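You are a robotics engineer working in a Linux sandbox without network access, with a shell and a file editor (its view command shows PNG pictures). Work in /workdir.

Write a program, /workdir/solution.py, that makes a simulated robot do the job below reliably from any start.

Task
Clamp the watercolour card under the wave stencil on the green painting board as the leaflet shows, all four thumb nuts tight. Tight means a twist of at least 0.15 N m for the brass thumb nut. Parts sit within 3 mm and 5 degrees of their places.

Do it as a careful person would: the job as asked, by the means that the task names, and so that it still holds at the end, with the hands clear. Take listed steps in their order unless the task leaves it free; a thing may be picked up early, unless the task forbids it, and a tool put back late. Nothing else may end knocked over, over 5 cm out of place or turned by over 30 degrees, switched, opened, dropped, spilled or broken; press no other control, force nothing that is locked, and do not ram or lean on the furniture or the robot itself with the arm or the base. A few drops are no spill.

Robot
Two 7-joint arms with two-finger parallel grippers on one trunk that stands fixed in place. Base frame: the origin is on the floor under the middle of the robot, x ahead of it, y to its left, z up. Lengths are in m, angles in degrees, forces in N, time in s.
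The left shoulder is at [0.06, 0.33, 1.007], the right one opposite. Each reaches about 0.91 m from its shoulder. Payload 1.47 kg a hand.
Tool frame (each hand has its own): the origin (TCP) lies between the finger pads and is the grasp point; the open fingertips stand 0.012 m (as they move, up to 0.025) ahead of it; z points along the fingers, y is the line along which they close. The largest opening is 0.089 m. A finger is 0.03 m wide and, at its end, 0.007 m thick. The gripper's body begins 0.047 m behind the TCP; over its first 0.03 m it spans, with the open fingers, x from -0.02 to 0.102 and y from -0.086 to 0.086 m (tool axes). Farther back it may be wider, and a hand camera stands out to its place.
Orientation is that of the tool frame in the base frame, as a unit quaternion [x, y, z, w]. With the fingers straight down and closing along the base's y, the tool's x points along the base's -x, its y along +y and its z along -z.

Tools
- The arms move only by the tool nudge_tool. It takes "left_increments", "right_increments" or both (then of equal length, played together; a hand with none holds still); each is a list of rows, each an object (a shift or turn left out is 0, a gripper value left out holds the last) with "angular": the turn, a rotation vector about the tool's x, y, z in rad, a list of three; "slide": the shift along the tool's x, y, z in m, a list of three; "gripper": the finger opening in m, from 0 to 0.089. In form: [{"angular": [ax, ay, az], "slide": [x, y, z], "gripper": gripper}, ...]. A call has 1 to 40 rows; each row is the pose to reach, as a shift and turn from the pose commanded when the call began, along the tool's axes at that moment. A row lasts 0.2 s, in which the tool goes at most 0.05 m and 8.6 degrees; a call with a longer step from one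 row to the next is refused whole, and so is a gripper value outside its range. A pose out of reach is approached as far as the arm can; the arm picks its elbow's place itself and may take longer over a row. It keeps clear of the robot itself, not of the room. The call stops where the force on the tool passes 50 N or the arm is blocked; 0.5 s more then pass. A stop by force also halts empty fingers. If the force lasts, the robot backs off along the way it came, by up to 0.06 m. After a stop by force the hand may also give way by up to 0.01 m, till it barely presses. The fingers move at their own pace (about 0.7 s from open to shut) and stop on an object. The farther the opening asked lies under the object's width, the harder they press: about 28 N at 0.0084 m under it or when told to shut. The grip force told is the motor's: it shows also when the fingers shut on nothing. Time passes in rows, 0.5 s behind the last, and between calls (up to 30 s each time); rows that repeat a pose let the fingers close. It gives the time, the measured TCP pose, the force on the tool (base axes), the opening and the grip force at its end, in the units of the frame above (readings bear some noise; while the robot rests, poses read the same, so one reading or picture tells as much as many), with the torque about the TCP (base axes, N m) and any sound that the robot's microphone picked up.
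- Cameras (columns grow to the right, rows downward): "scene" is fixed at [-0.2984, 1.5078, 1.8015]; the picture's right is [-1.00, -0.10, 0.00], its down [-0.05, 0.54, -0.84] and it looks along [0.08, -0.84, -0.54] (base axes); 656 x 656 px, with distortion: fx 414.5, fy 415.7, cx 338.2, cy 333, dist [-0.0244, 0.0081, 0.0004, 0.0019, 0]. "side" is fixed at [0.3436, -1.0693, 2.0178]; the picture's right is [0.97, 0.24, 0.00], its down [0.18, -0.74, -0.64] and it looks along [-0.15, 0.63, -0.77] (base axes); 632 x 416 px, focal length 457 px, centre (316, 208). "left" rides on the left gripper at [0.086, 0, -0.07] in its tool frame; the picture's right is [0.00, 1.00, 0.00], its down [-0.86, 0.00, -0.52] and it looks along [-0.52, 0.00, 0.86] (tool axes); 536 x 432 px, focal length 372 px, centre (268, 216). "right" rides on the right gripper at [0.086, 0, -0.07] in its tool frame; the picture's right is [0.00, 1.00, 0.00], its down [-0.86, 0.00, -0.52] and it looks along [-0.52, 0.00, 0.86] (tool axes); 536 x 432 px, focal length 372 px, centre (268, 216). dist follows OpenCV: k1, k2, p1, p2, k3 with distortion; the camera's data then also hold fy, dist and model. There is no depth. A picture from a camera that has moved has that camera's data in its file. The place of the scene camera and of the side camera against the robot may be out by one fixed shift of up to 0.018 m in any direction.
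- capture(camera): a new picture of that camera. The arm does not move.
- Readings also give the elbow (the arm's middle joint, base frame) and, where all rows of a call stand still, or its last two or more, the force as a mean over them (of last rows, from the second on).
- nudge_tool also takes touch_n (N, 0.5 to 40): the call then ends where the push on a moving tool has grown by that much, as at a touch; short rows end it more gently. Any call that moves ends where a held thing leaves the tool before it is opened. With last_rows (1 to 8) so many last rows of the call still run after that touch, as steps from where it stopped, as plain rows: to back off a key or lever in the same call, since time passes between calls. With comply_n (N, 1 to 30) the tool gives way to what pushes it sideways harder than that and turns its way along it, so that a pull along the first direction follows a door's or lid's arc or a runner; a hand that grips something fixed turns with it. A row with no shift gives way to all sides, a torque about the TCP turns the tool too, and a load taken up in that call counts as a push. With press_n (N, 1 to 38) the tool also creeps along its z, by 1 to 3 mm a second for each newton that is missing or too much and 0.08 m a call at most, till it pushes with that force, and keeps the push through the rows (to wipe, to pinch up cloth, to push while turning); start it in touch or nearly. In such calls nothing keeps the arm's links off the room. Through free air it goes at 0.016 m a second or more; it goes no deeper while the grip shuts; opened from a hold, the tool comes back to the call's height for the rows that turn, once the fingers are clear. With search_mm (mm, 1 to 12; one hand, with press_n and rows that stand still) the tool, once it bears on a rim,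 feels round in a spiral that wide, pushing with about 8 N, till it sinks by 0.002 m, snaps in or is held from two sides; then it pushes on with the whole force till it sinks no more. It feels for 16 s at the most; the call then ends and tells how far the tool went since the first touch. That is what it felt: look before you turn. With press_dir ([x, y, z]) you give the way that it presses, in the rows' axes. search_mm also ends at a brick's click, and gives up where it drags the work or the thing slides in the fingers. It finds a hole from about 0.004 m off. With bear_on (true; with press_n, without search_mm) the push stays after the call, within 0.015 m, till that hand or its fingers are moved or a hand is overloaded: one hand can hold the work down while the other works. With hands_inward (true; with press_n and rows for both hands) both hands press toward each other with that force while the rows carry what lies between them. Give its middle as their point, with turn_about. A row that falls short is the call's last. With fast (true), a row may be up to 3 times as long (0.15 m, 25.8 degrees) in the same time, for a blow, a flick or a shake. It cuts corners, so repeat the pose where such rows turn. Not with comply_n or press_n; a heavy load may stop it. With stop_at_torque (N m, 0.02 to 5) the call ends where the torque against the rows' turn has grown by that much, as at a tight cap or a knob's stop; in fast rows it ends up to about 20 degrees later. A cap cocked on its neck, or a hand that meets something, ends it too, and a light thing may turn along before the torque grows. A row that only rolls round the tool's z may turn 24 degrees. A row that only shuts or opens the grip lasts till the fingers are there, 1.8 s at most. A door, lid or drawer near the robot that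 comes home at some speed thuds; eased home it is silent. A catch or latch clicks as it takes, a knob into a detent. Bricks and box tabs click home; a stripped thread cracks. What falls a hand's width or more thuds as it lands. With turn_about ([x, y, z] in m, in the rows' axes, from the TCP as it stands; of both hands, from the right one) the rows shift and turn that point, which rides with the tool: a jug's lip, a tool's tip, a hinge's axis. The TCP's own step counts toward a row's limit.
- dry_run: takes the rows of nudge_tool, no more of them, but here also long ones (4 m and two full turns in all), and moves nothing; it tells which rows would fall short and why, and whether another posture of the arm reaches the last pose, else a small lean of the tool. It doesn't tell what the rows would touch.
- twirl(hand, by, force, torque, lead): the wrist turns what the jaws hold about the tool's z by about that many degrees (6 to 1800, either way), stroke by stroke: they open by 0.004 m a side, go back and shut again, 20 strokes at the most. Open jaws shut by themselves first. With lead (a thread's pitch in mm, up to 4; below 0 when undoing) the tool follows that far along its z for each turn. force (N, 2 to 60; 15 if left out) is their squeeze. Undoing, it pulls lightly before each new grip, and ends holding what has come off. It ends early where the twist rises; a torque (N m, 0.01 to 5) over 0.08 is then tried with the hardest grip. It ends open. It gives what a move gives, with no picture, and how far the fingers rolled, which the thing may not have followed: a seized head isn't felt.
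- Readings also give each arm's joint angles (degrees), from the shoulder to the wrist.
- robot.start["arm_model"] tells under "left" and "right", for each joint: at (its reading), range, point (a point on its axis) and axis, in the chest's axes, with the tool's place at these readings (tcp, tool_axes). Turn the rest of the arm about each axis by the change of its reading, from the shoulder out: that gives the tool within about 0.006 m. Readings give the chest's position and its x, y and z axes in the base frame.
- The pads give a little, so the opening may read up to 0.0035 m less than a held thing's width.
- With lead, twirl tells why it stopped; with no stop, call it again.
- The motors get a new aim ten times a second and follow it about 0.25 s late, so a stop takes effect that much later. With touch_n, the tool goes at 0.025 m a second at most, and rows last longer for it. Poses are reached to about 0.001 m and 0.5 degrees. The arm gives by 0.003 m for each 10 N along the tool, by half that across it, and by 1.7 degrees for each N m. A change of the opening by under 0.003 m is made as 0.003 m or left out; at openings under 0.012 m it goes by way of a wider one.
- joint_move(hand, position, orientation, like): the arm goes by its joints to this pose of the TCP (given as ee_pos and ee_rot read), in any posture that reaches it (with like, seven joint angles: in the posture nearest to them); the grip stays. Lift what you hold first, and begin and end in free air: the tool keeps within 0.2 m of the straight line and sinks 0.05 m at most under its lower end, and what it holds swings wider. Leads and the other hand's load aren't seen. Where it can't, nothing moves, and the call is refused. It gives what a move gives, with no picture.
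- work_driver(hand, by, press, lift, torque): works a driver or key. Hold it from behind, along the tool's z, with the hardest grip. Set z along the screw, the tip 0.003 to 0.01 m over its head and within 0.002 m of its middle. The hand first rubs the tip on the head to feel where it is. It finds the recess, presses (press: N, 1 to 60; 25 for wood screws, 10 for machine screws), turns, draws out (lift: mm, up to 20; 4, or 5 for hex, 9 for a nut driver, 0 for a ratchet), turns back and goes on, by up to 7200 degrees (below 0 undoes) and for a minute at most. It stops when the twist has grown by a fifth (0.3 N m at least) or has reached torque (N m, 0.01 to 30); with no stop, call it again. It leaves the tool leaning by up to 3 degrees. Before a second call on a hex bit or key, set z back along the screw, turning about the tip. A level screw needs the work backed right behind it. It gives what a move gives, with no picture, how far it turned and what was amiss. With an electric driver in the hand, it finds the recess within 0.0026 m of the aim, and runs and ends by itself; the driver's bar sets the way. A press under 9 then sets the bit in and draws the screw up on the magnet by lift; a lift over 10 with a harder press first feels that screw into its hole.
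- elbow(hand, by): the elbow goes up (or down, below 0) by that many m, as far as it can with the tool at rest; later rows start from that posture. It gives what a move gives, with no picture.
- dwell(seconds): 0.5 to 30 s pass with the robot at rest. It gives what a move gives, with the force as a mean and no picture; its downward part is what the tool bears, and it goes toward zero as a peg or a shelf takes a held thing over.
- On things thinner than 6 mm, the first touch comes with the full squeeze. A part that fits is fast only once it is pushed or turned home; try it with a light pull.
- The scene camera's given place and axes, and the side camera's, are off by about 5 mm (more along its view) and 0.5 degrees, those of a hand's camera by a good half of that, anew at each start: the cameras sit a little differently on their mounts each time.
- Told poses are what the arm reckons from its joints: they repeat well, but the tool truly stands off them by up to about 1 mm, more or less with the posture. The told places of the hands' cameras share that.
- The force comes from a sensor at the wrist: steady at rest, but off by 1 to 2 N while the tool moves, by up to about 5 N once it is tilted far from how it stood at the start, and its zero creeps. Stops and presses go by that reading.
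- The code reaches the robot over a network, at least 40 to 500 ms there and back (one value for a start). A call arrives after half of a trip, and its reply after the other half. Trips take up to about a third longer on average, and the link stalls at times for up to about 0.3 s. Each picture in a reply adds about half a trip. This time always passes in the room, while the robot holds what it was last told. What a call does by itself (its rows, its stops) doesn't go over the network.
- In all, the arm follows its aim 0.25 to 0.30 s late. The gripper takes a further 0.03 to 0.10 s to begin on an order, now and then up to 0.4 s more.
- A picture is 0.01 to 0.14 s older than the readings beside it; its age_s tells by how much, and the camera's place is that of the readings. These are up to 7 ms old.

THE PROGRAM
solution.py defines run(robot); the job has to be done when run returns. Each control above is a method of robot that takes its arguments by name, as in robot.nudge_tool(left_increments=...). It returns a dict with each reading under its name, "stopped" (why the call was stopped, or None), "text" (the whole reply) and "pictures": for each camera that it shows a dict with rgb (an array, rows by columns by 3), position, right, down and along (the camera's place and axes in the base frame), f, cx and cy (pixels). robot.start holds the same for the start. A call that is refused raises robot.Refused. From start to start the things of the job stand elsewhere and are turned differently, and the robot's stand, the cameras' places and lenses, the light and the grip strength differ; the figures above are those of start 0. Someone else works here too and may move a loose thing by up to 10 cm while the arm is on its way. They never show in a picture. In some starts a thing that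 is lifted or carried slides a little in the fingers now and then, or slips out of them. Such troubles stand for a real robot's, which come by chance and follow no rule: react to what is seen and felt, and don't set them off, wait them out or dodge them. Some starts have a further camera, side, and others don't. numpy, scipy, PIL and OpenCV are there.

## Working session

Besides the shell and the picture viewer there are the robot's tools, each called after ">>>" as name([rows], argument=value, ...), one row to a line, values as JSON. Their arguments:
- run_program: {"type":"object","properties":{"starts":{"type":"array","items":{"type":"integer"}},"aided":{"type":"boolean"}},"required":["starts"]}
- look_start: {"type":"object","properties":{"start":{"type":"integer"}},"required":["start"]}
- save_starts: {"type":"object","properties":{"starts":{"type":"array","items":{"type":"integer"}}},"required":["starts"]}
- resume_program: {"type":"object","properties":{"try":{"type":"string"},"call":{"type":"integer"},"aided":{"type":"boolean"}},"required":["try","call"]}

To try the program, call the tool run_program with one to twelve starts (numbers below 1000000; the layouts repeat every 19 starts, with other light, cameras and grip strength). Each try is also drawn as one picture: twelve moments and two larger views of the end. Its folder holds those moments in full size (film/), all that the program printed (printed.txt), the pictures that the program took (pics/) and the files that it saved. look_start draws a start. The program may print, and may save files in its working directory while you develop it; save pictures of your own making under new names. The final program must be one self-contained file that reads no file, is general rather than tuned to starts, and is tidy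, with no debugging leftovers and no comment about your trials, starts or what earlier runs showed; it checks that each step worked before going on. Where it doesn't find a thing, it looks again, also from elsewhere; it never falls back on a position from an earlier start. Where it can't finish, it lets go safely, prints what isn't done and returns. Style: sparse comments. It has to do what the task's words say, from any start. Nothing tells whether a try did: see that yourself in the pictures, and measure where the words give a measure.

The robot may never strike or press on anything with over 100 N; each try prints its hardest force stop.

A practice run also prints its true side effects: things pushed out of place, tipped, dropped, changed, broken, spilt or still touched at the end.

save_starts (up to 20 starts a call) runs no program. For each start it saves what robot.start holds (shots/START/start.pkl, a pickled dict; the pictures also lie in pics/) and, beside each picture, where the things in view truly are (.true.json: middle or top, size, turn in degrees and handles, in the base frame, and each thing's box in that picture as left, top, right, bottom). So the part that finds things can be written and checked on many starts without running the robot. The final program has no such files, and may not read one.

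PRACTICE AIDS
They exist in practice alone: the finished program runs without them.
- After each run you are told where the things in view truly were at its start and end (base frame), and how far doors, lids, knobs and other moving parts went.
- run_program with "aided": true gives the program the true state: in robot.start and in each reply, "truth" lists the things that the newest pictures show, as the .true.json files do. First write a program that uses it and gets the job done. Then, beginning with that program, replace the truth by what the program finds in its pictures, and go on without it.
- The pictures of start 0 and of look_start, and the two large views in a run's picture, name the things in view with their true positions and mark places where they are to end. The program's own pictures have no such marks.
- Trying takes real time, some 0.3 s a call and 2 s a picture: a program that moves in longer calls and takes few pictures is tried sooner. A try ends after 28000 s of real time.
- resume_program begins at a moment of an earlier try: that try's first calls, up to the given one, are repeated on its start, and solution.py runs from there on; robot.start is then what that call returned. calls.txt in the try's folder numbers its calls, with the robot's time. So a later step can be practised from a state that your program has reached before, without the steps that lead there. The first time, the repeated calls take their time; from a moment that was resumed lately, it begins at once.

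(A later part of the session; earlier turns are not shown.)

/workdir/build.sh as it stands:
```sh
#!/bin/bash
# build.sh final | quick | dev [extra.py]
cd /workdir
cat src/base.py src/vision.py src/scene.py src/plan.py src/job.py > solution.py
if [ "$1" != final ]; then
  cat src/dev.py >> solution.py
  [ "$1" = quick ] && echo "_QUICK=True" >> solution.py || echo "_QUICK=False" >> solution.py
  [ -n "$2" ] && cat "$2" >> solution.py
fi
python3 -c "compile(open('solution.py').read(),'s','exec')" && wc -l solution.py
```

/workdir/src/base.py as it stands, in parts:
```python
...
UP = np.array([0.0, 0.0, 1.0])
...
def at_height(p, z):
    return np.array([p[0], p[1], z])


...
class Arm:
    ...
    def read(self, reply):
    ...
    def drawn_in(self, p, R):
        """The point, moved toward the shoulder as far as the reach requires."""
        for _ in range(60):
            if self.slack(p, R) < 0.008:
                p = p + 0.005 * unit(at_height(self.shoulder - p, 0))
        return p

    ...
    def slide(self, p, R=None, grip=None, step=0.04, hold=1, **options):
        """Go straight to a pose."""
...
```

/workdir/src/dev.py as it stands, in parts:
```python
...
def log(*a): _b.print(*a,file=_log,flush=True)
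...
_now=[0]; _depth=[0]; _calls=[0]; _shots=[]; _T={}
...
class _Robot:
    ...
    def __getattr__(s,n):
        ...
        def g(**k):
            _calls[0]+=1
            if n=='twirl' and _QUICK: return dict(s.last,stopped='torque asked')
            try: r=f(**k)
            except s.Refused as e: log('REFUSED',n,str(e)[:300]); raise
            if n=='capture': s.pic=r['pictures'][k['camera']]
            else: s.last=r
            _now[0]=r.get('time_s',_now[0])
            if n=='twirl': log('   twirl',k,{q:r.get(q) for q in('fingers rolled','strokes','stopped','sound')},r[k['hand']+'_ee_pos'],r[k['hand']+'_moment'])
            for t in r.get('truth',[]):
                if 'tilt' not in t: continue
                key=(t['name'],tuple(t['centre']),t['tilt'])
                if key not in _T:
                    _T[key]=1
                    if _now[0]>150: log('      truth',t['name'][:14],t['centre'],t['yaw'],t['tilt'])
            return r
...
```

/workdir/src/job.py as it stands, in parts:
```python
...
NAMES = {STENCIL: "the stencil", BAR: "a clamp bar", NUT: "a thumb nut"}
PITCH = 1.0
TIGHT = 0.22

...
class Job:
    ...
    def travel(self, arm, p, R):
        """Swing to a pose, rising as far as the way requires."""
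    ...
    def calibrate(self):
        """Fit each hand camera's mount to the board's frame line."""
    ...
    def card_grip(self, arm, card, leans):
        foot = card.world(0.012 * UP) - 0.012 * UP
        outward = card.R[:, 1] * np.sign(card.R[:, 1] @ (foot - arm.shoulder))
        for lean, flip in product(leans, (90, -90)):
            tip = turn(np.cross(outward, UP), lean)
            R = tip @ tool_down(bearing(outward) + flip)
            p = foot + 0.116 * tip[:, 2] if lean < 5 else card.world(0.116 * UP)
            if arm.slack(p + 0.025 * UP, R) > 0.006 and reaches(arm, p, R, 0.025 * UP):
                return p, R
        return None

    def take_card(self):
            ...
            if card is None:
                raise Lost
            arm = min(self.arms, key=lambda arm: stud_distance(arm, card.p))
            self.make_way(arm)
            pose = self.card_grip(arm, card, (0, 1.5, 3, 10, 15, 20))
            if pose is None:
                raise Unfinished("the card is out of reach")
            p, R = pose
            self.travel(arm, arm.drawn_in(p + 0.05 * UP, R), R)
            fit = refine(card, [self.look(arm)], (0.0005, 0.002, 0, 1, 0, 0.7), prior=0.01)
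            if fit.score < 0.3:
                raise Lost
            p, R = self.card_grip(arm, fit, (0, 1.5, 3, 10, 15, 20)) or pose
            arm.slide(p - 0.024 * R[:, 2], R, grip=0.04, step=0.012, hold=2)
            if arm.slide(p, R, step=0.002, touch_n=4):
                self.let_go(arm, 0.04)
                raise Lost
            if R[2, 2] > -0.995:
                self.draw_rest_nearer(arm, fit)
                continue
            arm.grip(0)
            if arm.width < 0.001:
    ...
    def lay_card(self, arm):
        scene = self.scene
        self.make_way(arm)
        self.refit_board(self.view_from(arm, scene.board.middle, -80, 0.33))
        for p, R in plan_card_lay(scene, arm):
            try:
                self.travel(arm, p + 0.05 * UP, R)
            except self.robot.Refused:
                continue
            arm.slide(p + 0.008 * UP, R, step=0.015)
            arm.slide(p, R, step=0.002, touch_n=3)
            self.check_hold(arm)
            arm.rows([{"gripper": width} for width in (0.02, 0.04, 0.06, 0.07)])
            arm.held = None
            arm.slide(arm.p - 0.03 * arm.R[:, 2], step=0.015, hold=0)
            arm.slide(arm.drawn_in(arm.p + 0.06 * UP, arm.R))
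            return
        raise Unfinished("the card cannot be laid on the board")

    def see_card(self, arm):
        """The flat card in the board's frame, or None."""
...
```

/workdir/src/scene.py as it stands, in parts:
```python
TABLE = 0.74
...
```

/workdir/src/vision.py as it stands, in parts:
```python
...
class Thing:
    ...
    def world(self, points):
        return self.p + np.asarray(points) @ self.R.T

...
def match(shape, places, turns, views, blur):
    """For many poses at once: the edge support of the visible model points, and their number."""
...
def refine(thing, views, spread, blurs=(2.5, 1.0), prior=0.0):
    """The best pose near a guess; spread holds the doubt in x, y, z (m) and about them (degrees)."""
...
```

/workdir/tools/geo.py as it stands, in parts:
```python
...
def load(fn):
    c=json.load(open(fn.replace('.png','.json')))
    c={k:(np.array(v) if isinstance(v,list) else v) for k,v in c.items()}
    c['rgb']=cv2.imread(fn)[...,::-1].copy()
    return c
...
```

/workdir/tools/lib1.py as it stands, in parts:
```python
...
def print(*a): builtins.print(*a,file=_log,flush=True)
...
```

View /workdir/runs/020_start62/film.png

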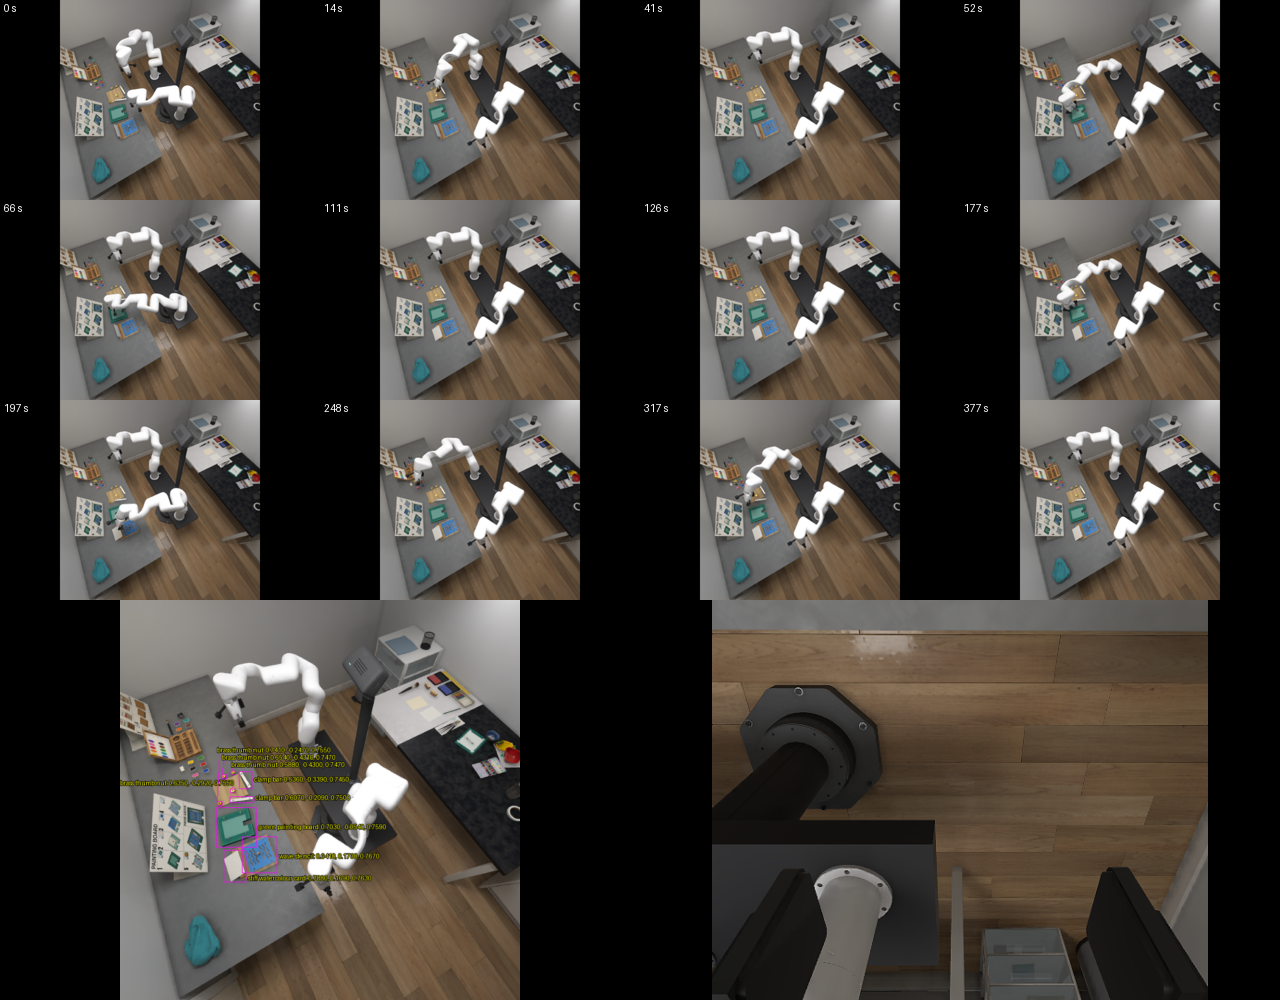

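```bash
cd /workdir && for s in 57 58 59 60 61 62 63 64; do echo "== $s"; tools/lg 020_start$s 0 200 | grep -i "left the tool\|thud\|sound\| ! \|survey\|set_down\|REFUSED\|centre_card\|see_card" | head -24 | cut -c1-150; done
```

```text
== 57
143#56 = see_card <CARD [ 0.3 -0.6 15.9] y0.0 t0.2 s0.88>
 twirl {'hand': 'right', 'by': 1800, 'lead': 1.0, 'torque': 0.22} {'fingers rolled': 930.0, 'strokes': 6, 'stopped': None, 'sound': None} [0.6993, -0.
 twirl {'hand': 'right', 'by': 1800, 'lead': 1.0, 'torque': 0.22} {'fingers rolled': 900.0, 'strokes': 6, 'stopped': None, 'sound': None} [0.6995, -0.
 twirl {'hand': 'right', 'by': 1800, 'lead': 1.0, 'torque': 0.22} {'fingers rolled': 61.0, 'strokes': 2, 'stopped': 'the twist at the wrist rose to th
 twirl {'hand': 'right', 'by': 1800, 'lead': 1.0, 'torque': 0.22} {'fingers rolled': 940.0, 'strokes': 6, 'stopped': None, 'sound': None} [0.5962, -0.
 twirl {'hand': 'right', 'by': 1800, 'lead': 1.0, 'torque': 0.22} {'fingers rolled': 900.0, 'strokes': 6, 'stopped': None, 'sound': None} [0.5959, -0.
 twirl {'hand': 'right', 'by': 1800, 'lead': 1.0, 'torque': 0.22} {'fingers rolled': 51.0, 'strokes': 2, 'stopped': 'the twist at the wrist rose to th
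653#166 > set_down (right <NUT [ 68. -52. 30.] y0.0 t0.0 s0.00>)
 twirl {'hand': 'left', 'by': 1800, 'lead': 1.0, 'torque': 0.22} {'fingers rolled': 930.0, 'strokes': 6, 'stopped': None, 'sound': None} [0.7011, 0.09
 twirl {'hand': 'left', 'by': 1800, 'lead': 1.0, 'torque': 0.22} {'fingers rolled': 900.0, 'strokes': 6, 'stopped': None, 'sound': None} [0.702, 0.1, 
856#199 ! fit_part Lost line 1369
856#199 > survey ()
940#233 > set_down (right <NUT [68. 52. 30.] y0.0 t0.0 s0.00>)
971#248 ! refit_board Lost line 1056
971#248 ! line_up Lost line 1056
971#248 ! fit_part Lost line 1056
971#248 > survey ()
REFUSED joint_move it found no way there; nothing moved
1015#270 ! swing Refused it found no way there; nothing moved line 53
1022#273 ! refit_board Lost line 1056
1022#273 ! line_up Lost line 1056
1022#273 ! fit_part Lost line 1056
1022#273 > survey ()
REFUSED joint_move it found no way there; nothing moved
== 58
REFUSED joint_move it found no way there; nothing moved
135#48 ! swing Refused it found no way there; nothing moved line 53
139#49 = swing left [591.7 -55. 966.1] R(y149 t0) F[-0.4 -0.3 0.1] w0.0 J3 35 J7 16 stopped (left hand): the held thing left the tool; the commanded p
139#49 ! lay_card Lost line 964
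139#49 > survey ()
218#76 = see_card <CARD [-33.9 -34.2 18. ] y60.5 t1.1 s0.51>
218#76 > centre_card (right <CARD [-33.9 -34.2 18. ] y60.5 t1.1 s0.51>)
248#88 = see_card <CARD [-33.7 -30.7 17.2] y58.1 t0.7 s0.51>
248#88 > centre_card (right <CARD [-33.7 -30.7 17.2] y58.1 t0.7 s0.51>)
277#100 = see_card <CARD [-33.9 -23.7 19.2] y53.1 t2.1 s0.56>
277#100 > centre_card (right <CARD [-33.9 -23.7 19.2] y53.1 t2.1 s0.56>)
307#112 = see_card <CARD [-34.2 -21.6 18. ] y50.3 t0.9 s0.56>
307#112 > centre_card (right <CARD [-34.2 -21.6 18. ] y50.3 t0.9 s0.56>)
336#124 = see_card <CARD [-33.8 -19.1 19.8] y48.3 t3.9 s0.56>
336#124 > centre_card (right <CARD [-33.8 -19.1 19.8] y48.3 t3.9 s0.56>)
357#132 > survey ()
432#158 = see_card <CARD [-33.7 -17.1 20.3] y46.5 t3.7 s0.57>
432#158 > centre_card (right <CARD [-33.7 -17.1 20.3] y46.5 t3.7 s0.57>)
461#170 = see_card <CARD [-33.3 -16.5 21.9] y46.0 t6.8 s0.58>
461#170 > centre_card (right <CARD [-33.3 -16.5 21.9] y46.0 t6.8 s0.58>)
490#182 = see_card <CARD [-33.7 -16.6 18.2] y45.8 t1.3 s0.55>
490#182 > centre_card (right <CARD [-33.7 -16.6 18.2] y45.8 t1.3 s0.55>)
520#194 = see_card <CARD [-33.4 -16.7 21.1] y45.4 t5.9 s0.56>
520#194 > centre_card (right <CARD [-33.4 -16.7 21.1] y45.4 t5.9 s0.56>)
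== 59
137#56 = see_card <CARD [ 0.1 -0.1 15.8] y0.2 t0.2 s0.87>
 twirl {'hand': 'right', 'by': 1800, 'lead': 1.0, 'torque': 0.22} {'fingers rolled': 940.0, 'strokes': 6, 'stopped': None, 'sound': None} [0.6286, -0.
 twirl {'hand': 'right', 'by': 1800, 'lead': 1.0, 'torque': 0.22} {'fingers rolled': 890.0, 'strokes': 6, 'stopped': None, 'sound': None} [0.6281, -0.
443#140 ! check_seated Lost line 1354
443#140 ! fit_part Lost line 1354
443#140 > survey ()
694#222 ! fit_part Lost line 1382
694#222 > survey ()
REFUSED joint_move it found no way there; nothing moved
749#244 ! swing Refused it found no way there; nothing moved line 53
935#297 ! fit_part Lost line 1382
935#297 > survey ()
REFUSED joint_move it found no way there; nothing moved
991#319 ! swing Refused it found no way there; nothing moved line 53
1175#370 ! fit_part Lost line 1382
1175#370 > survey ()
REFUSED joint_move it found no way there; nothing moved
1229#392 ! swing Refused it found no way there; nothing moved line 53
1414#445 ! fit_part Lost line 1382
== 60
REFUSED joint_move it found no way there; nothing moved
123#48 ! swing Refused it found no way there; nothing moved line 53
151#61 = see_card <CARD [ 0.3 -0.4 16.3] y-0.0 t0.3 s0.88>
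REFUSED joint_move it found no way there; nothing moved
232#99 ! swing Refused it found no way there; nothing moved line 53
REFUSED joint_move it found no way there; nothing moved
232#100 ! swing Refused it found no way there; nothing moved line 53
232#100 ! line_up Refused it found no way there; nothing moved line 53
232#100 ! fit_part Refused it found no way there; nothing moved line 53
232#100 > survey ()
REFUSED joint_move it found no way there; nothing moved
232#101 ! swing Refused it found no way there; nothing moved line 53
REFUSED joint_move it found no way there; nothing moved
232#102 ! swing Refused it found no way there; nothing moved line 53
232#102 ! survey Refused it found no way there; nothing moved line 53
232#102 > survey ()
REFUSED joint_move it found no way there; nothing moved
232#103 ! swing Refused it found no way there; nothing moved line 53
270#125 > set_down (left <BAR [-68. 0. 20.] y0.0 t0.0 s0.00>)
270#125 ! set_down Unfinished there is no room to lay a part down line 1145
270#125 ! fit_part Unfinished there is no room to lay a part down line 1145
== 61
141#56 = see_card <CARD [-8.8 0.7 16.5] y-0.0 t1.3 s0.87>
141#56 > centre_card (left <CARD [-8.8 0.7 16.5] y-0.0 t1.3 s0.87>)
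167#68 = see_card <CARD [-0.7 -0.3 15.4] y0.1 t0.4 s0.88>
 twirl {'hand': 'right', 'by': 1800, 'lead': 1.0, 'torque': 0.22} {'fingers rolled': 930.0, 'strokes': 6, 'stopped': None, 'sound': None} [0.6283, 0.0
 twirl {'hand': 'right', 'by': 1800, 'lead': 1.0, 'torque': 0.22} {'fingers rolled': 900.0, 'strokes': 6, 'stopped': None, 'sound': None} [0.629, 0.03
 twirl {'hand': 'right', 'by': 1800, 'lead': 1.0, 'torque': 0.22} {'fingers rolled': 940.0, 'strokes': 6, 'stopped': None, 'sound': None} [0.5257, 0.0
 twirl {'hand': 'right', 'by': 1800, 'lead': 1.0, 'torque': 0.22} {'fingers rolled': 900.0, 'strokes': 6, 'stopped': None, 'sound': None} [0.5257, 0.0
 twirl {'hand': 'left', 'by': 1800, 'lead': 1.0, 'torque': 0.22} {'fingers rolled': 950.0, 'strokes': 6, 'stopped': None, 'sound': None} [0.6206, 0.17
 twirl {'hand': 'left', 'by': 1800, 'lead': np.float64(0.6899999999999962), 'torque': 0.22} {'fingers rolled': 890.0, 'strokes': 6, 'stopped': None, '
 twirl {'hand': 'right', 'by': 1800, 'lead': 1.0, 'torque': 0.22} {'fingers rolled': 940.0, 'strokes': 6, 'stopped': None, 'sound': None} [0.5163, 0.1
 twirl {'hand': 'right', 'by': 1800, 'lead': 1.0, 'torque': 0.22} {'fingers rolled': 890.0, 'strokes': 6, 'stopped': None, 'sound': None} [0.5157, 0.1
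== 62
109#43 = rows [] left [743.6 171. 938.6] R(y87 t3) F[-0.1 0.6 0. ] w0.0 J3 1 J7 -79 r4 the held thing left the tool; the comman 
109#43 ! take_card Lost line 964
109#43 > survey ()
175#70 = see_card None
175#70 > survey ()
240#96 = see_card None
240#96 > survey ()
308#122 = see_card None
308#122 > survey ()
372#148 = see_card None
== 63
129#55 = see_card <CARD [ 5. 0.8 16.9] y1.1 t1.4 s0.88>
129#55 > centre_card (left <CARD [ 5. 0.8 16.9] y1.1 t1.4 s0.88>)
154#67 = see_card <CARD [ 0.4 -0.1 16. ] y-0.1 t0.2 s0.88>
242#110 > set_down (right <BAR [68. 0. 20.] y0.0 t0.0 s0.00>)
 twirl {'hand': 'right', 'by': 1800, 'lead': 1.0, 'torque': 0.22} {'fingers rolled': 940.0, 'strokes': 6, 'stopped': None, 'sound': None} [0.641, -0.0
 twirl {'hand': 'right', 'by': 1800, 'lead': np.float64(0.6300000000000028), 'torque': 0.22} {'fingers rolled': 890.0, 'strokes': 6, 'stopped': None, 
 twirl {'hand': 'right', 'by': 1800, 'lead': 1.0, 'torque': 0.22} {'fingers rolled': 950.0, 'strokes': 6, 'stopped': None, 'sound': None} [0.5375, -0.
 twirl {'hand': 'left', 'by': 1800, 'lead': 1.0, 'torque': 0.22} {'fingers rolled': 940.0, 'strokes': 6, 'stopped': None, 'sound': None} [0.6439, 0.10
 twirl {'hand': 'left', 'by': 1800, 'lead': 1.0, 'torque': 0.22} {'fingers rolled': 900.0, 'strokes': 6, 'stopped': None, 'sound': None} [0.6445, 0.10
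850#222 > set_down (right <NUT [68. 52. 30.] y0.0 t0.0 s0.00>)
 twirl {'hand': 'right', 'by': 1800, 'lead': 1.0, 'torque': 0.22} {'fingers rolled': 940.0, 'strokes': 6, 'stopped': None, 'sound': None} [0.5393, 0.1
== 64
REFUSED joint_move it found no way there; nothing moved
145#63 ! swing Refused it found no way there; nothing moved line 53
167#74 = see_card <CARD [-0.2 -0.4 15.2] y0.2 t0.2 s0.84>
171#77 ! refit_part Lost line 1071
171#77 ! pick_up Lost line 1071
171#77 ! fit_part Lost line 1071
171#77 > survey ()
328#148 ! fit_part Lost line 1369
328#148 > survey ()
388#173 ! fit_part Lost line 1369
388#173 > survey ()
452#198 ! fit_part Lost line 1369
452#198 > survey ()
 twirl {'hand': 'right', 'by': 1800, 'lead': 1.0, 'torque': 0.22} {'fingers rolled': 930.0, 'strokes': 6, 'stopped': None, 'sound': None} [0.7017, -0.
 twirl {'hand': 'right', 'by': 1800, 'lead': 1.0, 'torque': 0.22} {'fingers rolled': 900.0, 'strokes': 6, 'stopped': None, 'sound': None} [0.7013, -0.
 twirl {'hand': 'right', 'by': 1800, 'lead': 1.0, 'torque': 0.22} {'fingers rolled': 940.0, 'strokes': 6, 'stopped': None, 'sound': None} [0.6531, -0.
 twirl {'hand': 'right', 'by': 1800, 'lead': 1.0, 'torque': 0.22} {'fingers rolled': 900.0, 'strokes': 6, 'stopped': None, 'sound': None} [0.6532, -0.
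925#295 > set_down (right <NUT [ 68. -52. 30.] y0.0 t0.0 s0.00>)
 twirl {'hand': 'right', 'by': 1800, 'lead': 1.0, 'torque': 0.22} {'fingers rolled': 940.0, 'strokes': 6, 'stopped': None, 'sound': None} [0.5821, 0.0
 twirl {'hand': 'right', 'by': 1800, 'lead': 1.0, 'torque': 0.22} {'fingers rolled': 900.0, 'strokes': 6, 'stopped': None, 'sound': None} [0.5824, 0.0
1130#333 > set_down (right <NUT [68. 52. 30.] y0.0 t0.0 s0.00>)
 twirl {'hand': 'right', 'by': 1800, 'lead': 1.0, 'torque': 0.22} {'fingers rolled': 950.0, 'strokes': 6, 'stopped': None, 'sound': None} [0.5334, -0.
 twirl {'hand': 'right', 'by': 1800, 'lead': np.float64(0.9900000000000075), 'torque': 0.22} {'fingers rolled': 900.0, 'strokes': 6, 'stopped': None, 
```

```bash
cd /workdir && python3 - <<'E'
import json,glob
t=json.load(open(glob.glob('shots/5/pics/*scene*.true.json')[0]))
print([x for x in (t if isinstance(t,list) else t.get('things',t)) if 'card' in x['name']])
def sub(f,a,b):
    s=open(f).read(); assert s.count(a)==1,(f,a,s.count(a)); open(f,'w').write(s.replace(a,b))
J='src/job.py'
sub(J,"p = foot + 0.116 * tip[:, 2] if lean < 5 else card.world(0.116 * UP)","p = foot + CARD_GRIP * tip[:, 2] if lean < 5 else card.world(0.116 * UP)")
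sub(J,"PITCH = 1.0\n","CARD_GRIP = 0.088\nPITCH = 1.0\n")
sub(J,"self.travel(arm, arm.drawn_in(p + 0.05 * UP, R), R)\n            fit = refine(card","self.travel(arm, arm.drawn_in(at_height(p, TABLE + 0.178), R), R)\n            fit = refine(card")
sub(J,"arm.slide(p - 0.024 * R[:, 2], R, grip=0.04, step=0.012, hold=2)","arm.slide(p - (TABLE + 0.152 - p[2]) * R[:, 2], R, grip=0.04, step=0.012, hold=2)")
sub(J,"arm.slide(arm.p - 0.03 * arm.R[:, 2], step=0.015, hold=0)","arm.slide(arm.p - 0.055 * arm.R[:, 2], step=0.01, hold=0)")
sub('src/dev.py','''                if 'tilt' not in t: continue
''','''                if 'card' in t['name'] and _EXP and n!='capture': log('      card',_calls[0],_now[0],t['centre'],t['yaw'],t.get('tilt'),'tcp',r['left_ee_pos'],r['left_gripper_width'],r['left_finger_force'],'dist %.1f'%(1e3*np.linalg.norm(np.subtract(t['centre'],r['left_ee_pos']))))
                if 'tilt' not in t: continue
''')
E
cat > src/exp4.py <<'E'
def _EXP(j):
    j.calibrate(); arm=j.take_card(); j.lay_card(arm); j.see_card(arm)
E
./build.sh dev src/exp4.py
```

```text
[{'name': 'stiff watercolour card', 'centre': [0.763, 0.168, 0.806], 'size': [0.108, 0.14, 0.002], 'yaw': 177.0, 'tilt': 88, 'foot_top_z': [0.752, 0.86], 'box': [198, 440, 226, 478]}]
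1550 solution.py
```

>>> run_program(starts=[58,62,65,66,67,68], aided=true)

```text
start 58: the program ran to its end; ended at 161 s after 60 calls; force stops 0; side effects: none; picture: runs/021_start58/film.png
truly, at the start (base frame, m): green painting board middle [0.62, -0.065, 0.759], turned 9.0 degrees; stiff watercolour card middle [0.711, 0.171, 0.806], turned -178.0 degrees; wave stencil middle [0.589, 0.167, 0.767], turned -88.0 degrees; clamp bar middle [0.561, -0.259, 0.753], turned -85.0 degrees; clamp bar middle [0.621, -0.304, 0.753], turned -88.0 degrees; brass thumb nut middle [0.486, -0.312, 0.747], turned 2.0 degrees; brass thumb nut middle [0.522, -0.374, 0.751], turned 157.0 degrees; brass thumb nut middle [0.577, -0.376, 0.755], turned 140.0 degrees; brass thumb nut middle [0.774, -0.376, 0.747], turned -58.0 degrees; clamp board middle [0.622, -0.318, 0.744], turned -88.0 degrees; stencil rest middle [0.617, 0.168, 0.754], turned -88.0 degrees; large blue pan middle [0.697, -0.532, 0.748], turned -88.0 degrees
truly, at the end (base frame, m): green painting board middle [0.62, -0.065, 0.759], turned 9.0 degrees; stiff watercolour card middle [0.62, -0.066, 0.757], turned 9.0 degrees; wave stencil middle [0.588, 0.167, 0.767], turned -88.0 degrees; clamp bar middle [0.561, -0.259, 0.753], turned -85.0 degrees; clamp bar middle [0.621, -0.304, 0.753], turned -88.0 degrees; brass thumb nut middle [0.486, -0.312, 0.747], turned 2.0 degrees; brass thumb nut middle [0.522, -0.374, 0.751], turned 157.0 degrees; brass thumb nut middle [0.577, -0.376, 0.755], turned 140.0 degrees; brass thumb nut middle [0.774, -0.376, 0.747], turned -58.0 degrees; clamp board middle [0.622, -0.318, 0.744], turned -88.0 degrees; large blue pan middle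 [0.697, -0.532, 0.748], turned -88.0 degrees

start 62: the program ran to its end; ended at 143 s after 60 calls; force stops 0; side effects: none; picture: runs/021_start62/film.png
truly, at the start (base frame, m): green painting board middle [0.703, -0.054, 0.759], turned -98.0 degrees; stiff watercolour card middle [0.763, 0.168, 0.806], turned 177.0 degrees; wave stencil middle [0.641, 0.173, 0.767], turned -93.0 degrees; clamp bar middle [0.607, -0.209, 0.75], turned 71.0 degrees; clamp bar middle [0.536, -0.339, 0.745], turned -174.0 degrees; brass thumb nut middle [0.588, -0.43, 0.747], turned -87.0 degrees; brass thumb nut middle [0.635, -0.292, 0.755], turned -11.0 degrees; brass thumb nut middle [0.654, -0.431, 0.747], turned 50.0 degrees; brass thumb nut middle [0.741, -0.247, 0.755], turned 44.0 degrees; stencil rest middle [0.669, 0.172, 0.754], turned -93.0 degrees; clamp board middle [0.65, -0.315, 0.744], turned -90.0 degrees
truly, at the end (base frame, m): green painting board middle [0.703, -0.054, 0.759], turned -98.0 degrees; stiff watercolour card middle [0.703, -0.054, 0.757], turned -98.0 degrees; wave stencil middle [0.641, 0.173, 0.767], turned -93.0 degrees; clamp bar middle [0.607, -0.209, 0.75], turned 71.0 degrees; clamp bar middle [0.536, -0.339, 0.745], turned -174.0 degrees; brass thumb nut middle [0.588, -0.43, 0.747], turned -87.0 degrees; brass thumb nut middle [0.635, -0.292, 0.755], turned -11.0 degrees; brass thumb nut middle [0.654, -0.431, 0.747], turned 50.0 degrees; brass thumb nut middle [0.741, -0.247, 0.755], turned 44.0 degrees

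start 65: the program ran to its end; ended at 159 s after 61 calls; force stops 0; side effects: none; picture: runs/021_start65/film.png
truly, at the start (base frame, m): green painting board middle [0.512, 0.056, 0.759], turned 177.0 degrees; stiff watercolour card middle [0.694, 0.275, 0.806], turned -180.0 degrees; wave stencil middle [0.572, 0.275, 0.767], turned -90.0 degrees; clamp bar middle [0.6, -0.149, 0.753], turned -90.0 degrees; clamp bar middle [0.666, -0.248, 0.753], turned 180.0 degrees; brass thumb nut middle [0.483, -0.16, 0.747], turned -97.0 degrees; brass thumb nut middle [0.602, -0.314, 0.749], turned -15.0 degrees; brass thumb nut middle [0.505, -0.333, 0.747], turned 179.0 degrees; brass thumb nut middle [0.781, -0.236, 0.747], turned 2.0 degrees; clamp board middle [0.6, -0.215, 0.744], turned -90.0 degrees; stencil rest middle [0.6, 0.275, 0.754], turned -90.0 degrees; large blue pan middle [0.697, -0.432, 0.748], turned -88.0 degrees; large red pan middle [0.697, -0.492, 0.748], turned -94.0 degrees
truly, at the end (base frame, m): green painting board middle [0.512, 0.056, 0.759], turned 177.0 degrees; stiff watercolour card middle [0.512, 0.056, 0.757], turned -3.0 degrees; wave stencil middle [0.572, 0.275, 0.767], turned -90.0 degrees; clamp bar middle [0.6, -0.149, 0.753], turned -90.0 degrees; clamp bar middle [0.666, -0.248, 0.753], turned 180.0 degrees; brass thumb nut middle [0.483, -0.16, 0.747], turned -97.0 degrees; brass thumb nut middle [0.602, -0.314, 0.749], turned -15.0 degrees; brass thumb nut middle [0.505, -0.333, 0.747], turned 179.0 degrees; brass thumb nut middle [0.781, -0.236, 0.747], turned 2.0 degrees; large red pan middle [0.697, -0.492, 0.748], turned -94.0 degrees; large green pan middle [0.697, -0.552, 0.748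], turned -84.0 degrees

start 66: the program ran to its end; ended at 151 s after 57 calls; force stops 0; side effects: none; picture: runs/021_start66/film.png
truly, at the start (base frame, m): green painting board middle [0.549, 0.023, 0.759], turned -115.0 degrees; stiff watercolour card middle [0.677, 0.27, 0.806], turned 177.0 degrees; wave stencil middle [0.555, 0.277, 0.767], turned -93.0 degrees; clamp bar middle [0.6, -0.149, 0.753], turned -90.0 degrees; clamp bar middle [0.6, -0.201, 0.753], turned -90.0 degrees; brass thumb nut middle [0.542, -0.334, 0.747], turned -119.0 degrees; brass thumb nut middle [0.632, -0.331, 0.747], turned 72.0 degrees; brass thumb nut middle [0.499, -0.269, 0.751], turned 63.0 degrees; brass thumb nut middle [0.762, -0.149, 0.747], turned 4.0 degrees; stencil rest middle [0.583, 0.275, 0.754], turned -93.0 degrees; clamp board middle [0.6, -0.215, 0.744], turned -90.0 degrees
truly, at the end (base frame, m): green painting board middle [0.549, 0.023, 0.759], turned -115.0 degrees; stiff watercolour card middle [0.552, 0.029, 0.758], turned -115.0 degrees; wave stencil middle [0.557, 0.277, 0.767], turned -93.0 degrees; clamp bar middle [0.6, -0.149, 0.753], turned -90.0 degrees; clamp bar middle [0.6, -0.201, 0.753], turned -90.0 degrees; brass thumb nut middle [0.542, -0.334, 0.747], turned -119.0 degrees; brass thumb nut middle [0.632, -0.331, 0.747], turned 72.0 degrees; brass thumb nut middle [0.499, -0.269, 0.751], turned 63.0 degrees; brass thumb nut middle [0.762, -0.149, 0.747], turned 4.0 degrees; large red pan middle [0.697, -0.492, 0.748], turned -94.0 degrees; large green pan middle [0.697, -0.552, 0.748], turned -84.0 degrees

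start 67: the program ran to its end; ended at 149 s after 57 calls; force stops 0; side effects: none; picture: runs/021_start67/film.png
truly, at the start (base frame, m): green painting board middle [0.611, 0.028, 0.759], turned 123.0 degrees; stiff watercolour card middle [0.686, 0.274, 0.806], turned 180.0 degrees; wave stencil middle [0.564, 0.275, 0.767], turned -90.0 degrees; clamp bar middle [0.587, -0.146, 0.753], turned -90.0 degrees; clamp bar middle [0.514, -0.195, 0.753], turned -88.0 degrees; brass thumb nut middle [0.499, -0.293, 0.755], turned 156.0 degrees; brass thumb nut middle [0.637, -0.197, 0.755], turned 63.0 degrees; brass thumb nut middle [0.666, -0.34, 0.747], turned 106.0 degrees; brass thumb nut middle [0.846, -0.253, 0.747], turned 17.0 degrees; stencil rest middle [0.592, 0.274, 0.754], turned -90.0 degrees; clamp board middle [0.587, -0.212, 0.744], turned -90.0 degrees
truly, at the end (base frame, m): green painting board middle [0.611, 0.028, 0.759], turned 123.0 degrees; stiff watercolour card middle [0.61, 0.029, 0.757], turned -57.0 degrees; wave stencil middle [0.565, 0.275, 0.767], turned -90.0 degrees; clamp bar middle [0.587, -0.146, 0.753], turned -90.0 degrees; clamp bar middle [0.514, -0.195, 0.753], turned -88.0 degrees; brass thumb nut middle [0.499, -0.293, 0.755], turned 156.0 degrees; brass thumb nut middle [0.637, -0.197, 0.755], turned 63.0 degrees; brass thumb nut middle [0.666, -0.34, 0.747], turned 106.0 degrees; brass thumb nut middle [0.846, -0.253, 0.747], turned 17.0 degrees; large red pan middle [0.697, -0.492, 0.748], turned -94.0 degrees; large green pan middle [0.697, -0.552, 0.748], turned -84.0 degrees

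start 68: the program ran to its end; ended at 140 s after 57 calls; force stops 0; side effects: none; picture: runs/021_start68/film.png
truly, at the start (base frame, m): green painting board middle [0.647, 0.122, 0.759], turned 90.0 degrees; stiff watercolour card middle [0.687, 0.366, 0.806], turned -172.0 degrees; wave stencil middle [0.566, 0.349, 0.767], turned -82.0 degrees; clamp bar middle [0.481, -0.119, 0.745], turned 174.0 degrees; clamp bar middle [0.631, -0.09, 0.753], turned -63.0 degrees; brass thumb nut middle [0.563, -0.229, 0.747], turned -25.0 degrees; brass thumb nut middle [0.658, -0.234, 0.747], turned 99.0 degrees; brass thumb nut middle [0.566, -0.171, 0.755], turned 118.0 degrees; brass thumb nut middle [0.746, -0.059, 0.747], turned -21.0 degrees; clamp board middle [0.609, -0.117, 0.744], turned -90.0 degrees; large blue pan middle [0.697, -0.332, 0.748], turned -88.0 degrees; stencil rest middle [0.594, 0.353, 0.754], turned -82.0 degrees; large red pan middle [0.697, -0.392, 0.748], turned -94.0 degrees; large pink pan middle [0.77, -0.332, 0.748], turned -84.0 degrees; large green pan middle [0.697, -0.452, 0.748], turned -84.0 degrees
truly, at the end (base frame, m): green painting board middle [0.647, 0.122, 0.759], turned 90.0 degrees; stiff watercolour card middle [0.647, 0.122, 0.757], turned -91.0 degrees; wave stencil middle [0.566, 0.349, 0.767], turned -82.0 degrees; clamp bar middle [0.481, -0.119, 0.745], turned 174.0 degrees; clamp bar middle [0.631, -0.09, 0.753], turned -63.0 degrees; brass thumb nut middle [0.563, -0.229, 0.747], turned -25.0 degrees; brass thumb nut middle [0.658, -0.234, 0.747], turned 99.0 degrees; brass thumb nut middle [0.566, -0.171, 0.755], turned 118.0 degrees; brass thumb nut middle [0.746, -0.059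, 0.747], turned -21.0 degrees; stencil rest middle [0.594, 0.353, 0.754], turned -82.0 degrees; large green pan middle [0.697, -0.452, 0.748], turned -84.0 degrees
```

```bash
cd /workdir && for s in 58 62 65 66 67 68; do echo "== $s"; grep "  card " runs/021_start$s/log.txt | awk '$2>=41' | head -12 | awk '{printf "%s:%s/%s/%s ", $2,$NF,$8,$(NF-2)}'; echo; tools/lg 021_start$s 0 130| grep "see_card\|touch_n\|left the"; done; tools/lg 021_start58 100 | head -20
```

```text
== 58
41:86.5/88/0.1 42:33.9/88/0.1 43:33.9/91/23.8 44:33.6/90/23.9 45:34.5/90/24.1 46:38.8/90/23.9 49:38.9/90/23.8 50:37.7/138/24.4 51:37.8/138/23.8 52:37.7/139/24.3 53:44.8/156/0.1 54:113.1/180/0.2 
121#42 = rows ['touch_n'] left [707.9 169.9 839.7] R(y92 t0) F[0. 0.3 0. ] w40.4 J3 1 J7 -74 
142#52 = rows ['touch_n'] left [607.5 -69.5 819.4] R(y99 t49) F[0.4 0.8 0.3] w2.0 J3 11 J7 27 r5 TOUCH
157#59 = see_card <CARD [-0.5 -0.3 16. ] y-0.1 t0.2 s0.87>
== 62
41:33.9/91/24.1 42:33.4/91/23.5 43:34.4/91/24.4 44:33.6/90/23.8 47:34.2/90/23.6 48:33.5/138/24.1 49:33.9/138/24.0 50:33.6/138/23.7 51:40.9/158/0.0 52:109.4/180/0.1 53:163.7/180/0.1 54:220.9/180/0.1 
102#40 = rows ['touch_n'] left [758.8 168.7 840. ] R(y87 t1) F[-0.3 0.1 0.3] w39.7 J3 3 J7 -79 
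122#50 = rows ['touch_n'] left [706. -39.6 814.7] R(y-8 t48) F[0.6 0.7 0.7] w1.9 J3 108 J7 -155 
140#59 = see_card <CARD [ 0.4 0.4 16.3] y0.2 t0.2 s0.89>
== 65
41:34.8/88/0.0 42:33.5/90/21.3 43:33.8/90/21.5 44:33.6/90/21.3 45:33.7/90/20.7 48:33.8/90/20.8 49:33.6/42/21.4 50:33.7/42/21.8 51:33.6/42/21.2 52:39.4/24/0.1 53:108.3/0/0.1 54:163.5/0/0.1 
117#41 = rows ['touch_n'] left [691.9 275.8 840.7] R(y90 t0) F[0.1 0.2 0.2] w39.6 J3 1 J7 -85 
136#51 = rows ['touch_n'] left [500. 57. 815.4] R(y-93 t48) F[-0.4 0.3 3. ] w2.0 J3 -56 J7 127 
155#60 = see_card <CARD [-0.1 0.2 15.6] y-179.6 t0.2 s0.86>
== 66
41:33.4/88/0.1 42:33.3/90/18.0 43:33.6/90/18.2 44:33.1/90/18.2 45:33.9/90/18.4 47:33.0/138/18.2 48:33.2/138/18.2 49:33.1/138/18.2 50:39.2/157/0.0 51:105.0/179/0.1 52:160.2/179/0.1 53:152.7/179/0.2 
117#41 = rows ['touch_n'] left [677.6 270.5 839.4] R(y87 t0) F[-0.1 0.1 0.3] w39.6 J3 1 J7 -87 
134#49 = rows ['touch_n'] left [556. 35.4 814.7] R(y-25 t48) F[-0.4 1.3 -0.9] w2.0 J3 1 J7 139 
147#56 = see_card <CARD [ 6.7 -0.4 16.7] y0.3 t1.2 s0.89>
== 67
41:33.7/88/0.1 42:33.9/90/24.1 43:34.1/90/24.5 44:34.3/90/23.8 45:33.4/90/23.8 47:34.2/42/24.4 48:34.4/42/24.0 49:34.5/42/23.4 50:40.9/23/0.1 51:109.2/0/0.0 52:164.1/0/0.1 53:154.6/0/0.0 
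114#41 = rows ['touch_n'] left [684.7 274.5 839.7] R(y90 t0) F[ 0.1 -0.3 0.3] w40.5 J3 2 J7 -85 
131#49 = rows ['touch_n'] left [603.2 40.4 815.6] R(y-147 t48) F[0.3 0.3 0.5] w2.0 J3 3 J7 -37 
145#56 = see_card <CARD [ 0.6 0.4 16.3] y-0.0 t0.5 s0.88>
== 68
41:34.2/88/0.2 42:34.2/90/17.1 43:34.4/90/17.6 44:34.1/90/17.0 45:34.7/90/17.3 47:34.9/138/17.0 48:35.0/138/17.5 49:34.6/138/17.1 50:41.8/158/0.1 51:109.8/180/0.1 52:164.3/180/0.1 53:155.0/180/0.0 
108#41 = rows ['touch_n'] left [684. 367.5 840. ] R(y98 t0) F[0.2 0.2 0.1] w40.0 J3 0 J7 -85 
124#49 = rows ['touch_n'] left [649.4 136. 815.8] R(y-0 t48) F[-1.4 0.5 2.2] w1.9 J3 1 J7 146 
137#56 = see_card <CARD [-0. 0.2 16.1] y-0.3 t0.1 s0.87>
121#42 = rows ['touch_n'] left [707.9 169.9 839.7] R(y92 t0) F[0. 0.3 0. ] w40.4 J3 1 J7 -74 
 card 43 123.0 [0.708, 0.171, 0.806] 2.0 91 tcp [0.7079, 0.1699, 0.8399] 0.002 23.8 dist 33.9
 card 44 125.0 [0.707, 0.171, 0.831] 1.0 90 tcp [0.7073, 0.1695, 0.8646] 0.002 23.9 dist 33.6
 card 45 126.7 [0.707, 0.171, 0.875] 2.0 90 tcp [0.7072, 0.1695, 0.9095] 0.002 24.1 dist 34.5
127#45 > lay_card (left)
 card 46 131.2 [0.627, -0.029, 0.947] 60.0 90 tcp [0.6278, -0.0281, 0.9858] 0.002 23.9 dist 38.8
131#47 = refit_board <BOARD [620.1 -67.1 740. ] y9.0 t0.0 s0.82>
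REFUSED joint_move it found no way there; nothing moved
131#48 ! swing Refused it found no way there; nothing moved line 53
 card 49 136.2 [0.602, -0.066, 0.947] -81.0 90 tcp [0.6025, -0.0665, 0.9859] 0.002 23.8 dist 38.9
 card 50 138.7 [0.634, -0.064, 0.838] 8.0 138 tcp [0.6075, -0.0685, 0.8645] 0.002 24.4 dist 37.7
 card 51 140.5 [0.635, -0.064, 0.796] 8.0 138 tcp [0.6081, -0.0688, 0.8221] 0.002 23.8 dist 37.8
 card 52 142.3 [0.635, -0.065, 0.794] 8.0 139 tcp [0.6075, -0.0695, 0.8194] 0.002 24.3 dist 37.7
142#52 = rows ['touch_n'] left [607.5 -69.5 819.4] R(y99 t49) F[0.4 0.8 0.3] w2.0 J3 11 J7 27 r5 TOUCH
 card 53 144.9 [0.624, -0.065, 0.778] 9.0 156 tcp [0.6072, -0.0698, 0.8192] 0.07 0.1 dist 44.8
 card 54 147.0 [0.62, -0.066, 0.757] 9.0 180 tcp [0.566, -0.0762, 0.8558] 0.07 0.2 dist 113.1
 card 55 148.6 [0.62, -0.066, 0.757] 9.0 180 tcp [0.5673, -0.0757, 0.9161] 0.07 0.1 dist 167.9
 card 56 151.3 [0.62, -0.066, 0.757] 9.0 180 tcp [0.6238, -0.0604, 0.9104] 0.07 0.1 dist 153.5
 card 58 157.0 [0.62, -0.066, 0.757] 9.0 180 tcp [0.6155, -0.0718, 0.9111] 0.07 0.1 dist 154.3
157#59 = refit_board <BOARD [620.6 -66.6 740. ] y9.1 t0.0 s0.88>
```

```bash
cd /workdir && cat > tools/lg <<'E'
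#!/bin/bash
# lg run_dir [from_time] [to_time] [width] : compact log
awk -v t=${2:-0} -v u=${3:-99999} '{ if (match($0,/^[0-9]+#/)) now=substr($0,1,RLENGTH-1)+0; if (now>=t && now<=u) print }' /workdir/runs/$1/log.txt | grep -v "${SKIP:-truth\|= plan_grasp\|^  *card}" | sed "s/stopped in row \([0-9]*\) ([a-z]* hand): /r\1 /; s/the force on the tool changed.*/TOUCH/; s/  */ /g; s/{'hand': '\([a-z]*\)', 'by': 1800, /\1 /; s/np.float64//; s/'fingers rolled': //; s/'strokes': //; s/'stopped': //; s/, 'sound': None//; s/the twist at the wrist rose to the torque asked for/TQ/; s/\([0-9]\.[0-9][0-9][0-9][0-9]\)[0-9]*/\1/g; s/'//g" | cut -c1-${4:-150}
E
tools/lg 020_start59 250 560
```

```text
254#111 = rows [touch_n] right [502. 27.6 787.6] R(y-142 t0) F[0. 0.4 0.5] w17.9 J3 1 J7 1 r24 TOUCH
260#115 = refit_board <BOARD [544.4 -26.2 740. ] y128.1 t0.0 s0.72>
260#115 = check_seated <BAR [502.4 27.1 759.8] y128.3 t0.0 s0.74>
260#115 > fit_part (<NUT [-68. -52. 30.] y0.0 t0.0 s0.00>)
260#115 > pick_up (<NUT [ 509.4 -279. 748. ] y0.0 t0.0 s0.64> <NUT [-68. -52. 30.] y0.0 t0.0 s0.00>)
266#118 = refit_part <NUT [ 509.3 -278.4 748. ] y0.0 t0.0 s0.67> 0.67
273#120 = rows [touch_n] right [ 510.4 -278.7 776.1] R(y-50 t0) F[-0.3 0.4 -0.1] w43.1 J3 0 J7 -124 
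274#121 = note_hold True <NUT [ 1. -0. 28.1] y90.0 t179.9 s0.67> w25.5
276#123 = refit_held <NUT [ 1.8 0.1 27.6] y90.0 t180.0 s0.57> pitch -0.0
278#125 = refit_held <NUT [ 1.9 0.2 27.6] y90.0 t179.3 s0.53> pitch -0.7
278#125 = refit_board <BOARD [544.2 -26.1 740. ] y128.1 t0.0 s0.69>
280#127 = line_up ([629. -47.6 797.6] R(y1 t0)) right [629.1 -46.9 809.1] R(y1 t0) F[-0.3 0.3 -0.5] w24.9 J3 1 J7 -155 
280#127 > start_thread (right <NUT [-68. -52. 30.] y0.0 t0.0 s0.00> [629. -47.6 797.6] R(y1 t0) 0)
282#128 = rows [touch_n] right [629. -47.2 804. ] R(y1 t0) F[ 0.3 0.6 -2.4] w24.9 J3 1 J7 -154 r6 TOUCH
290#129 = rows [press_n, press_dir, turn_about] right [628.3 -46.5 803. ] R(y66 t0) F[-1. -2.3 1.5] w24.9 J3 -45 J7 120 
292#130 = rows [touch_n] right [628.3 -46.3 803. ] R(y66 t0) F[-0.2 -0.8 -0.7] w24.9 J3 -45 J7 120 r5 TOUCH
295#133 > tighten (right <NUT [-68. -52. 30.] y0.0 t0.0 s0.00>)
 twirl right lead: 1.0, torque: 0.22} {940.0, 6, None} [0.6286, -0.0468, 0.8034] [-0.03, -0.02, -0.01]
 twirl right lead: 1.0, torque: 0.22} {890.0, 6, None} [0.6281, -0.0477, 0.8012] [-0.05, -0.04, 0.0]
 twirl right lead: (0.5900), torque: 0.22} {40.0, 2, TQ} [0.6286, -0.0474, 0.8013] [-0.07, -0.02, -0.01]
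443#140 = refit_board <BOARD [545.7 -26.4 740. ] y128.0 t0.0 s0.74>
443#140 ! check_seated Lost line 1354
443#140 ! fit_part Lost line 1354
443#140 > survey ()
467#161 = take_stock <LEAFLET [783.6 102. 740. ] y-85.0 t63.0 s0.00>
 <REST [601.9 227. 740. ] y-89.9 t0.0 s0.51>
 <PLATE [ 600.3 -264.9 740. ] y90.1 t0.0 s0.79>
 <NUT [ 668.7 -379.7 740. ] y0.0 t0.0 s0.69>
 <NUT [ 827.9 -262.6 740. ] y0.0 t0.0 s0.69>
 <NUT [ 510.8 -362.3 741.2] y0.2 t14.2 s0.58>
 <BOARD [545.6 -26.2 740. ] y128.0 t0.0 s0.73>
 <STENCIL [545.6 -26.2 758. ] y128.0 t0.0 s0.00>
 <BAR [587.4 -79.8 760. ] y128.0 t0.0 s0.00>
 <BAR [503.7 27.4 760. ] y128.0 t0.0 s0.00>
467#161 > fit_part (<NUT [-68. -52. 30.] y0.0 t0.0 s0.00>)
467#161 > pick_up (<NUT [ 668.7 -379.7 740. ] y0.0 t0.0 s0.69> <NUT [-68. -52. 30.] y0.0 t0.0 s0.00>)
503#165 = refit_part <NUT [ 668.4 -379.4 740. ] y0.0 t0.0 s0.72> 0.72
509#167 = rows [touch_n] right [ 668.6 -379.5 768.7] R(y-100 t0) F[ 0.2 0.5 -0.1] w42.8 J3 1 J7 -84 
510#168 = note_hold True <NUT [ 0.1 -0. 28.7] y90.0 t179.7 s0.72> w26.0
512#170 = refit_held <NUT [ 0.8 0.4 28.5] y90.0 t179.6 s0.58> pitch -0.4
515#172 = refit_held <NUT [ 0.8 0.1 28. ] y90.0 t179.9 s0.50> pitch 0.1
515#172 = refit_board <BOARD [545.5 -26.5 740. ] y128.0 t0.0 s0.65>
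517#174 = line_up ([629.2 -48.2 798. ] R(y1 t0)) right [629.4 -48.1 811.6] R(y1 t0) F[-0.9 1. 6.4] w25.5 J3 2 J7 -154 
517#174 > start_thread (right <NUT [-68. -52. 30.] y0.0 t0.0 s0.00> [629.2 -48.2 798. ] R(y1 t0) 0)
519#175 = rows [touch_n] right [629.1 -48.3 811.5] R(y1 t0) F[0.5 0.9 0.9] w25.5 J3 2 J7 -154 r4 TOUCH
527#176 = rows [press_n, press_dir, turn_about] right [628. -47.6 811.4] R(y66 t0) F[0.3 0.3 0.5] w25.5 J3 -45 J7 120 
529#177 = rows [touch_n] right [628.2 -47.9 816.1] R(y66 t0) F[-0.2 0.4 -0.6] w25.5 J3 -45 J7 120 
539#182 = refit_held <NUT [ 1.4 -0.1 27.4] y90.0 t179.4 s0.53> pitch -0.6
539#182 = refit_board <BOARD [545.8 -26.8 740. ] y128.0 t0.0 s0.65>
541#184 = line_up ([630. -48.2 797.4] R(y1 t0)) right [630.8 -47.6 811.2] R(y1 t0) F[-3.7 -0.6 7.9] w25.5 J3 1 J7 -154 
541#184 > start_thread (right <NUT [-68. -52. 30.] y0.0 t0.0 s0.00> [630. -48.2 797.4] R(y1 t0) 1)
543#185 = rows [touch_n] right [630.8 -47.7 811.2] R(y1 t0) F[-0.3 0.4 0.3] w25.5 J3 1 J7 -154 r4 TOUCH
560#186 = rows [press_n, press_dir, search_mm] right [632.2 -51. 810.7] R(y1 t0) F[1.9 1.3 3.7] w25.5 J3 4 J7 -154 
```

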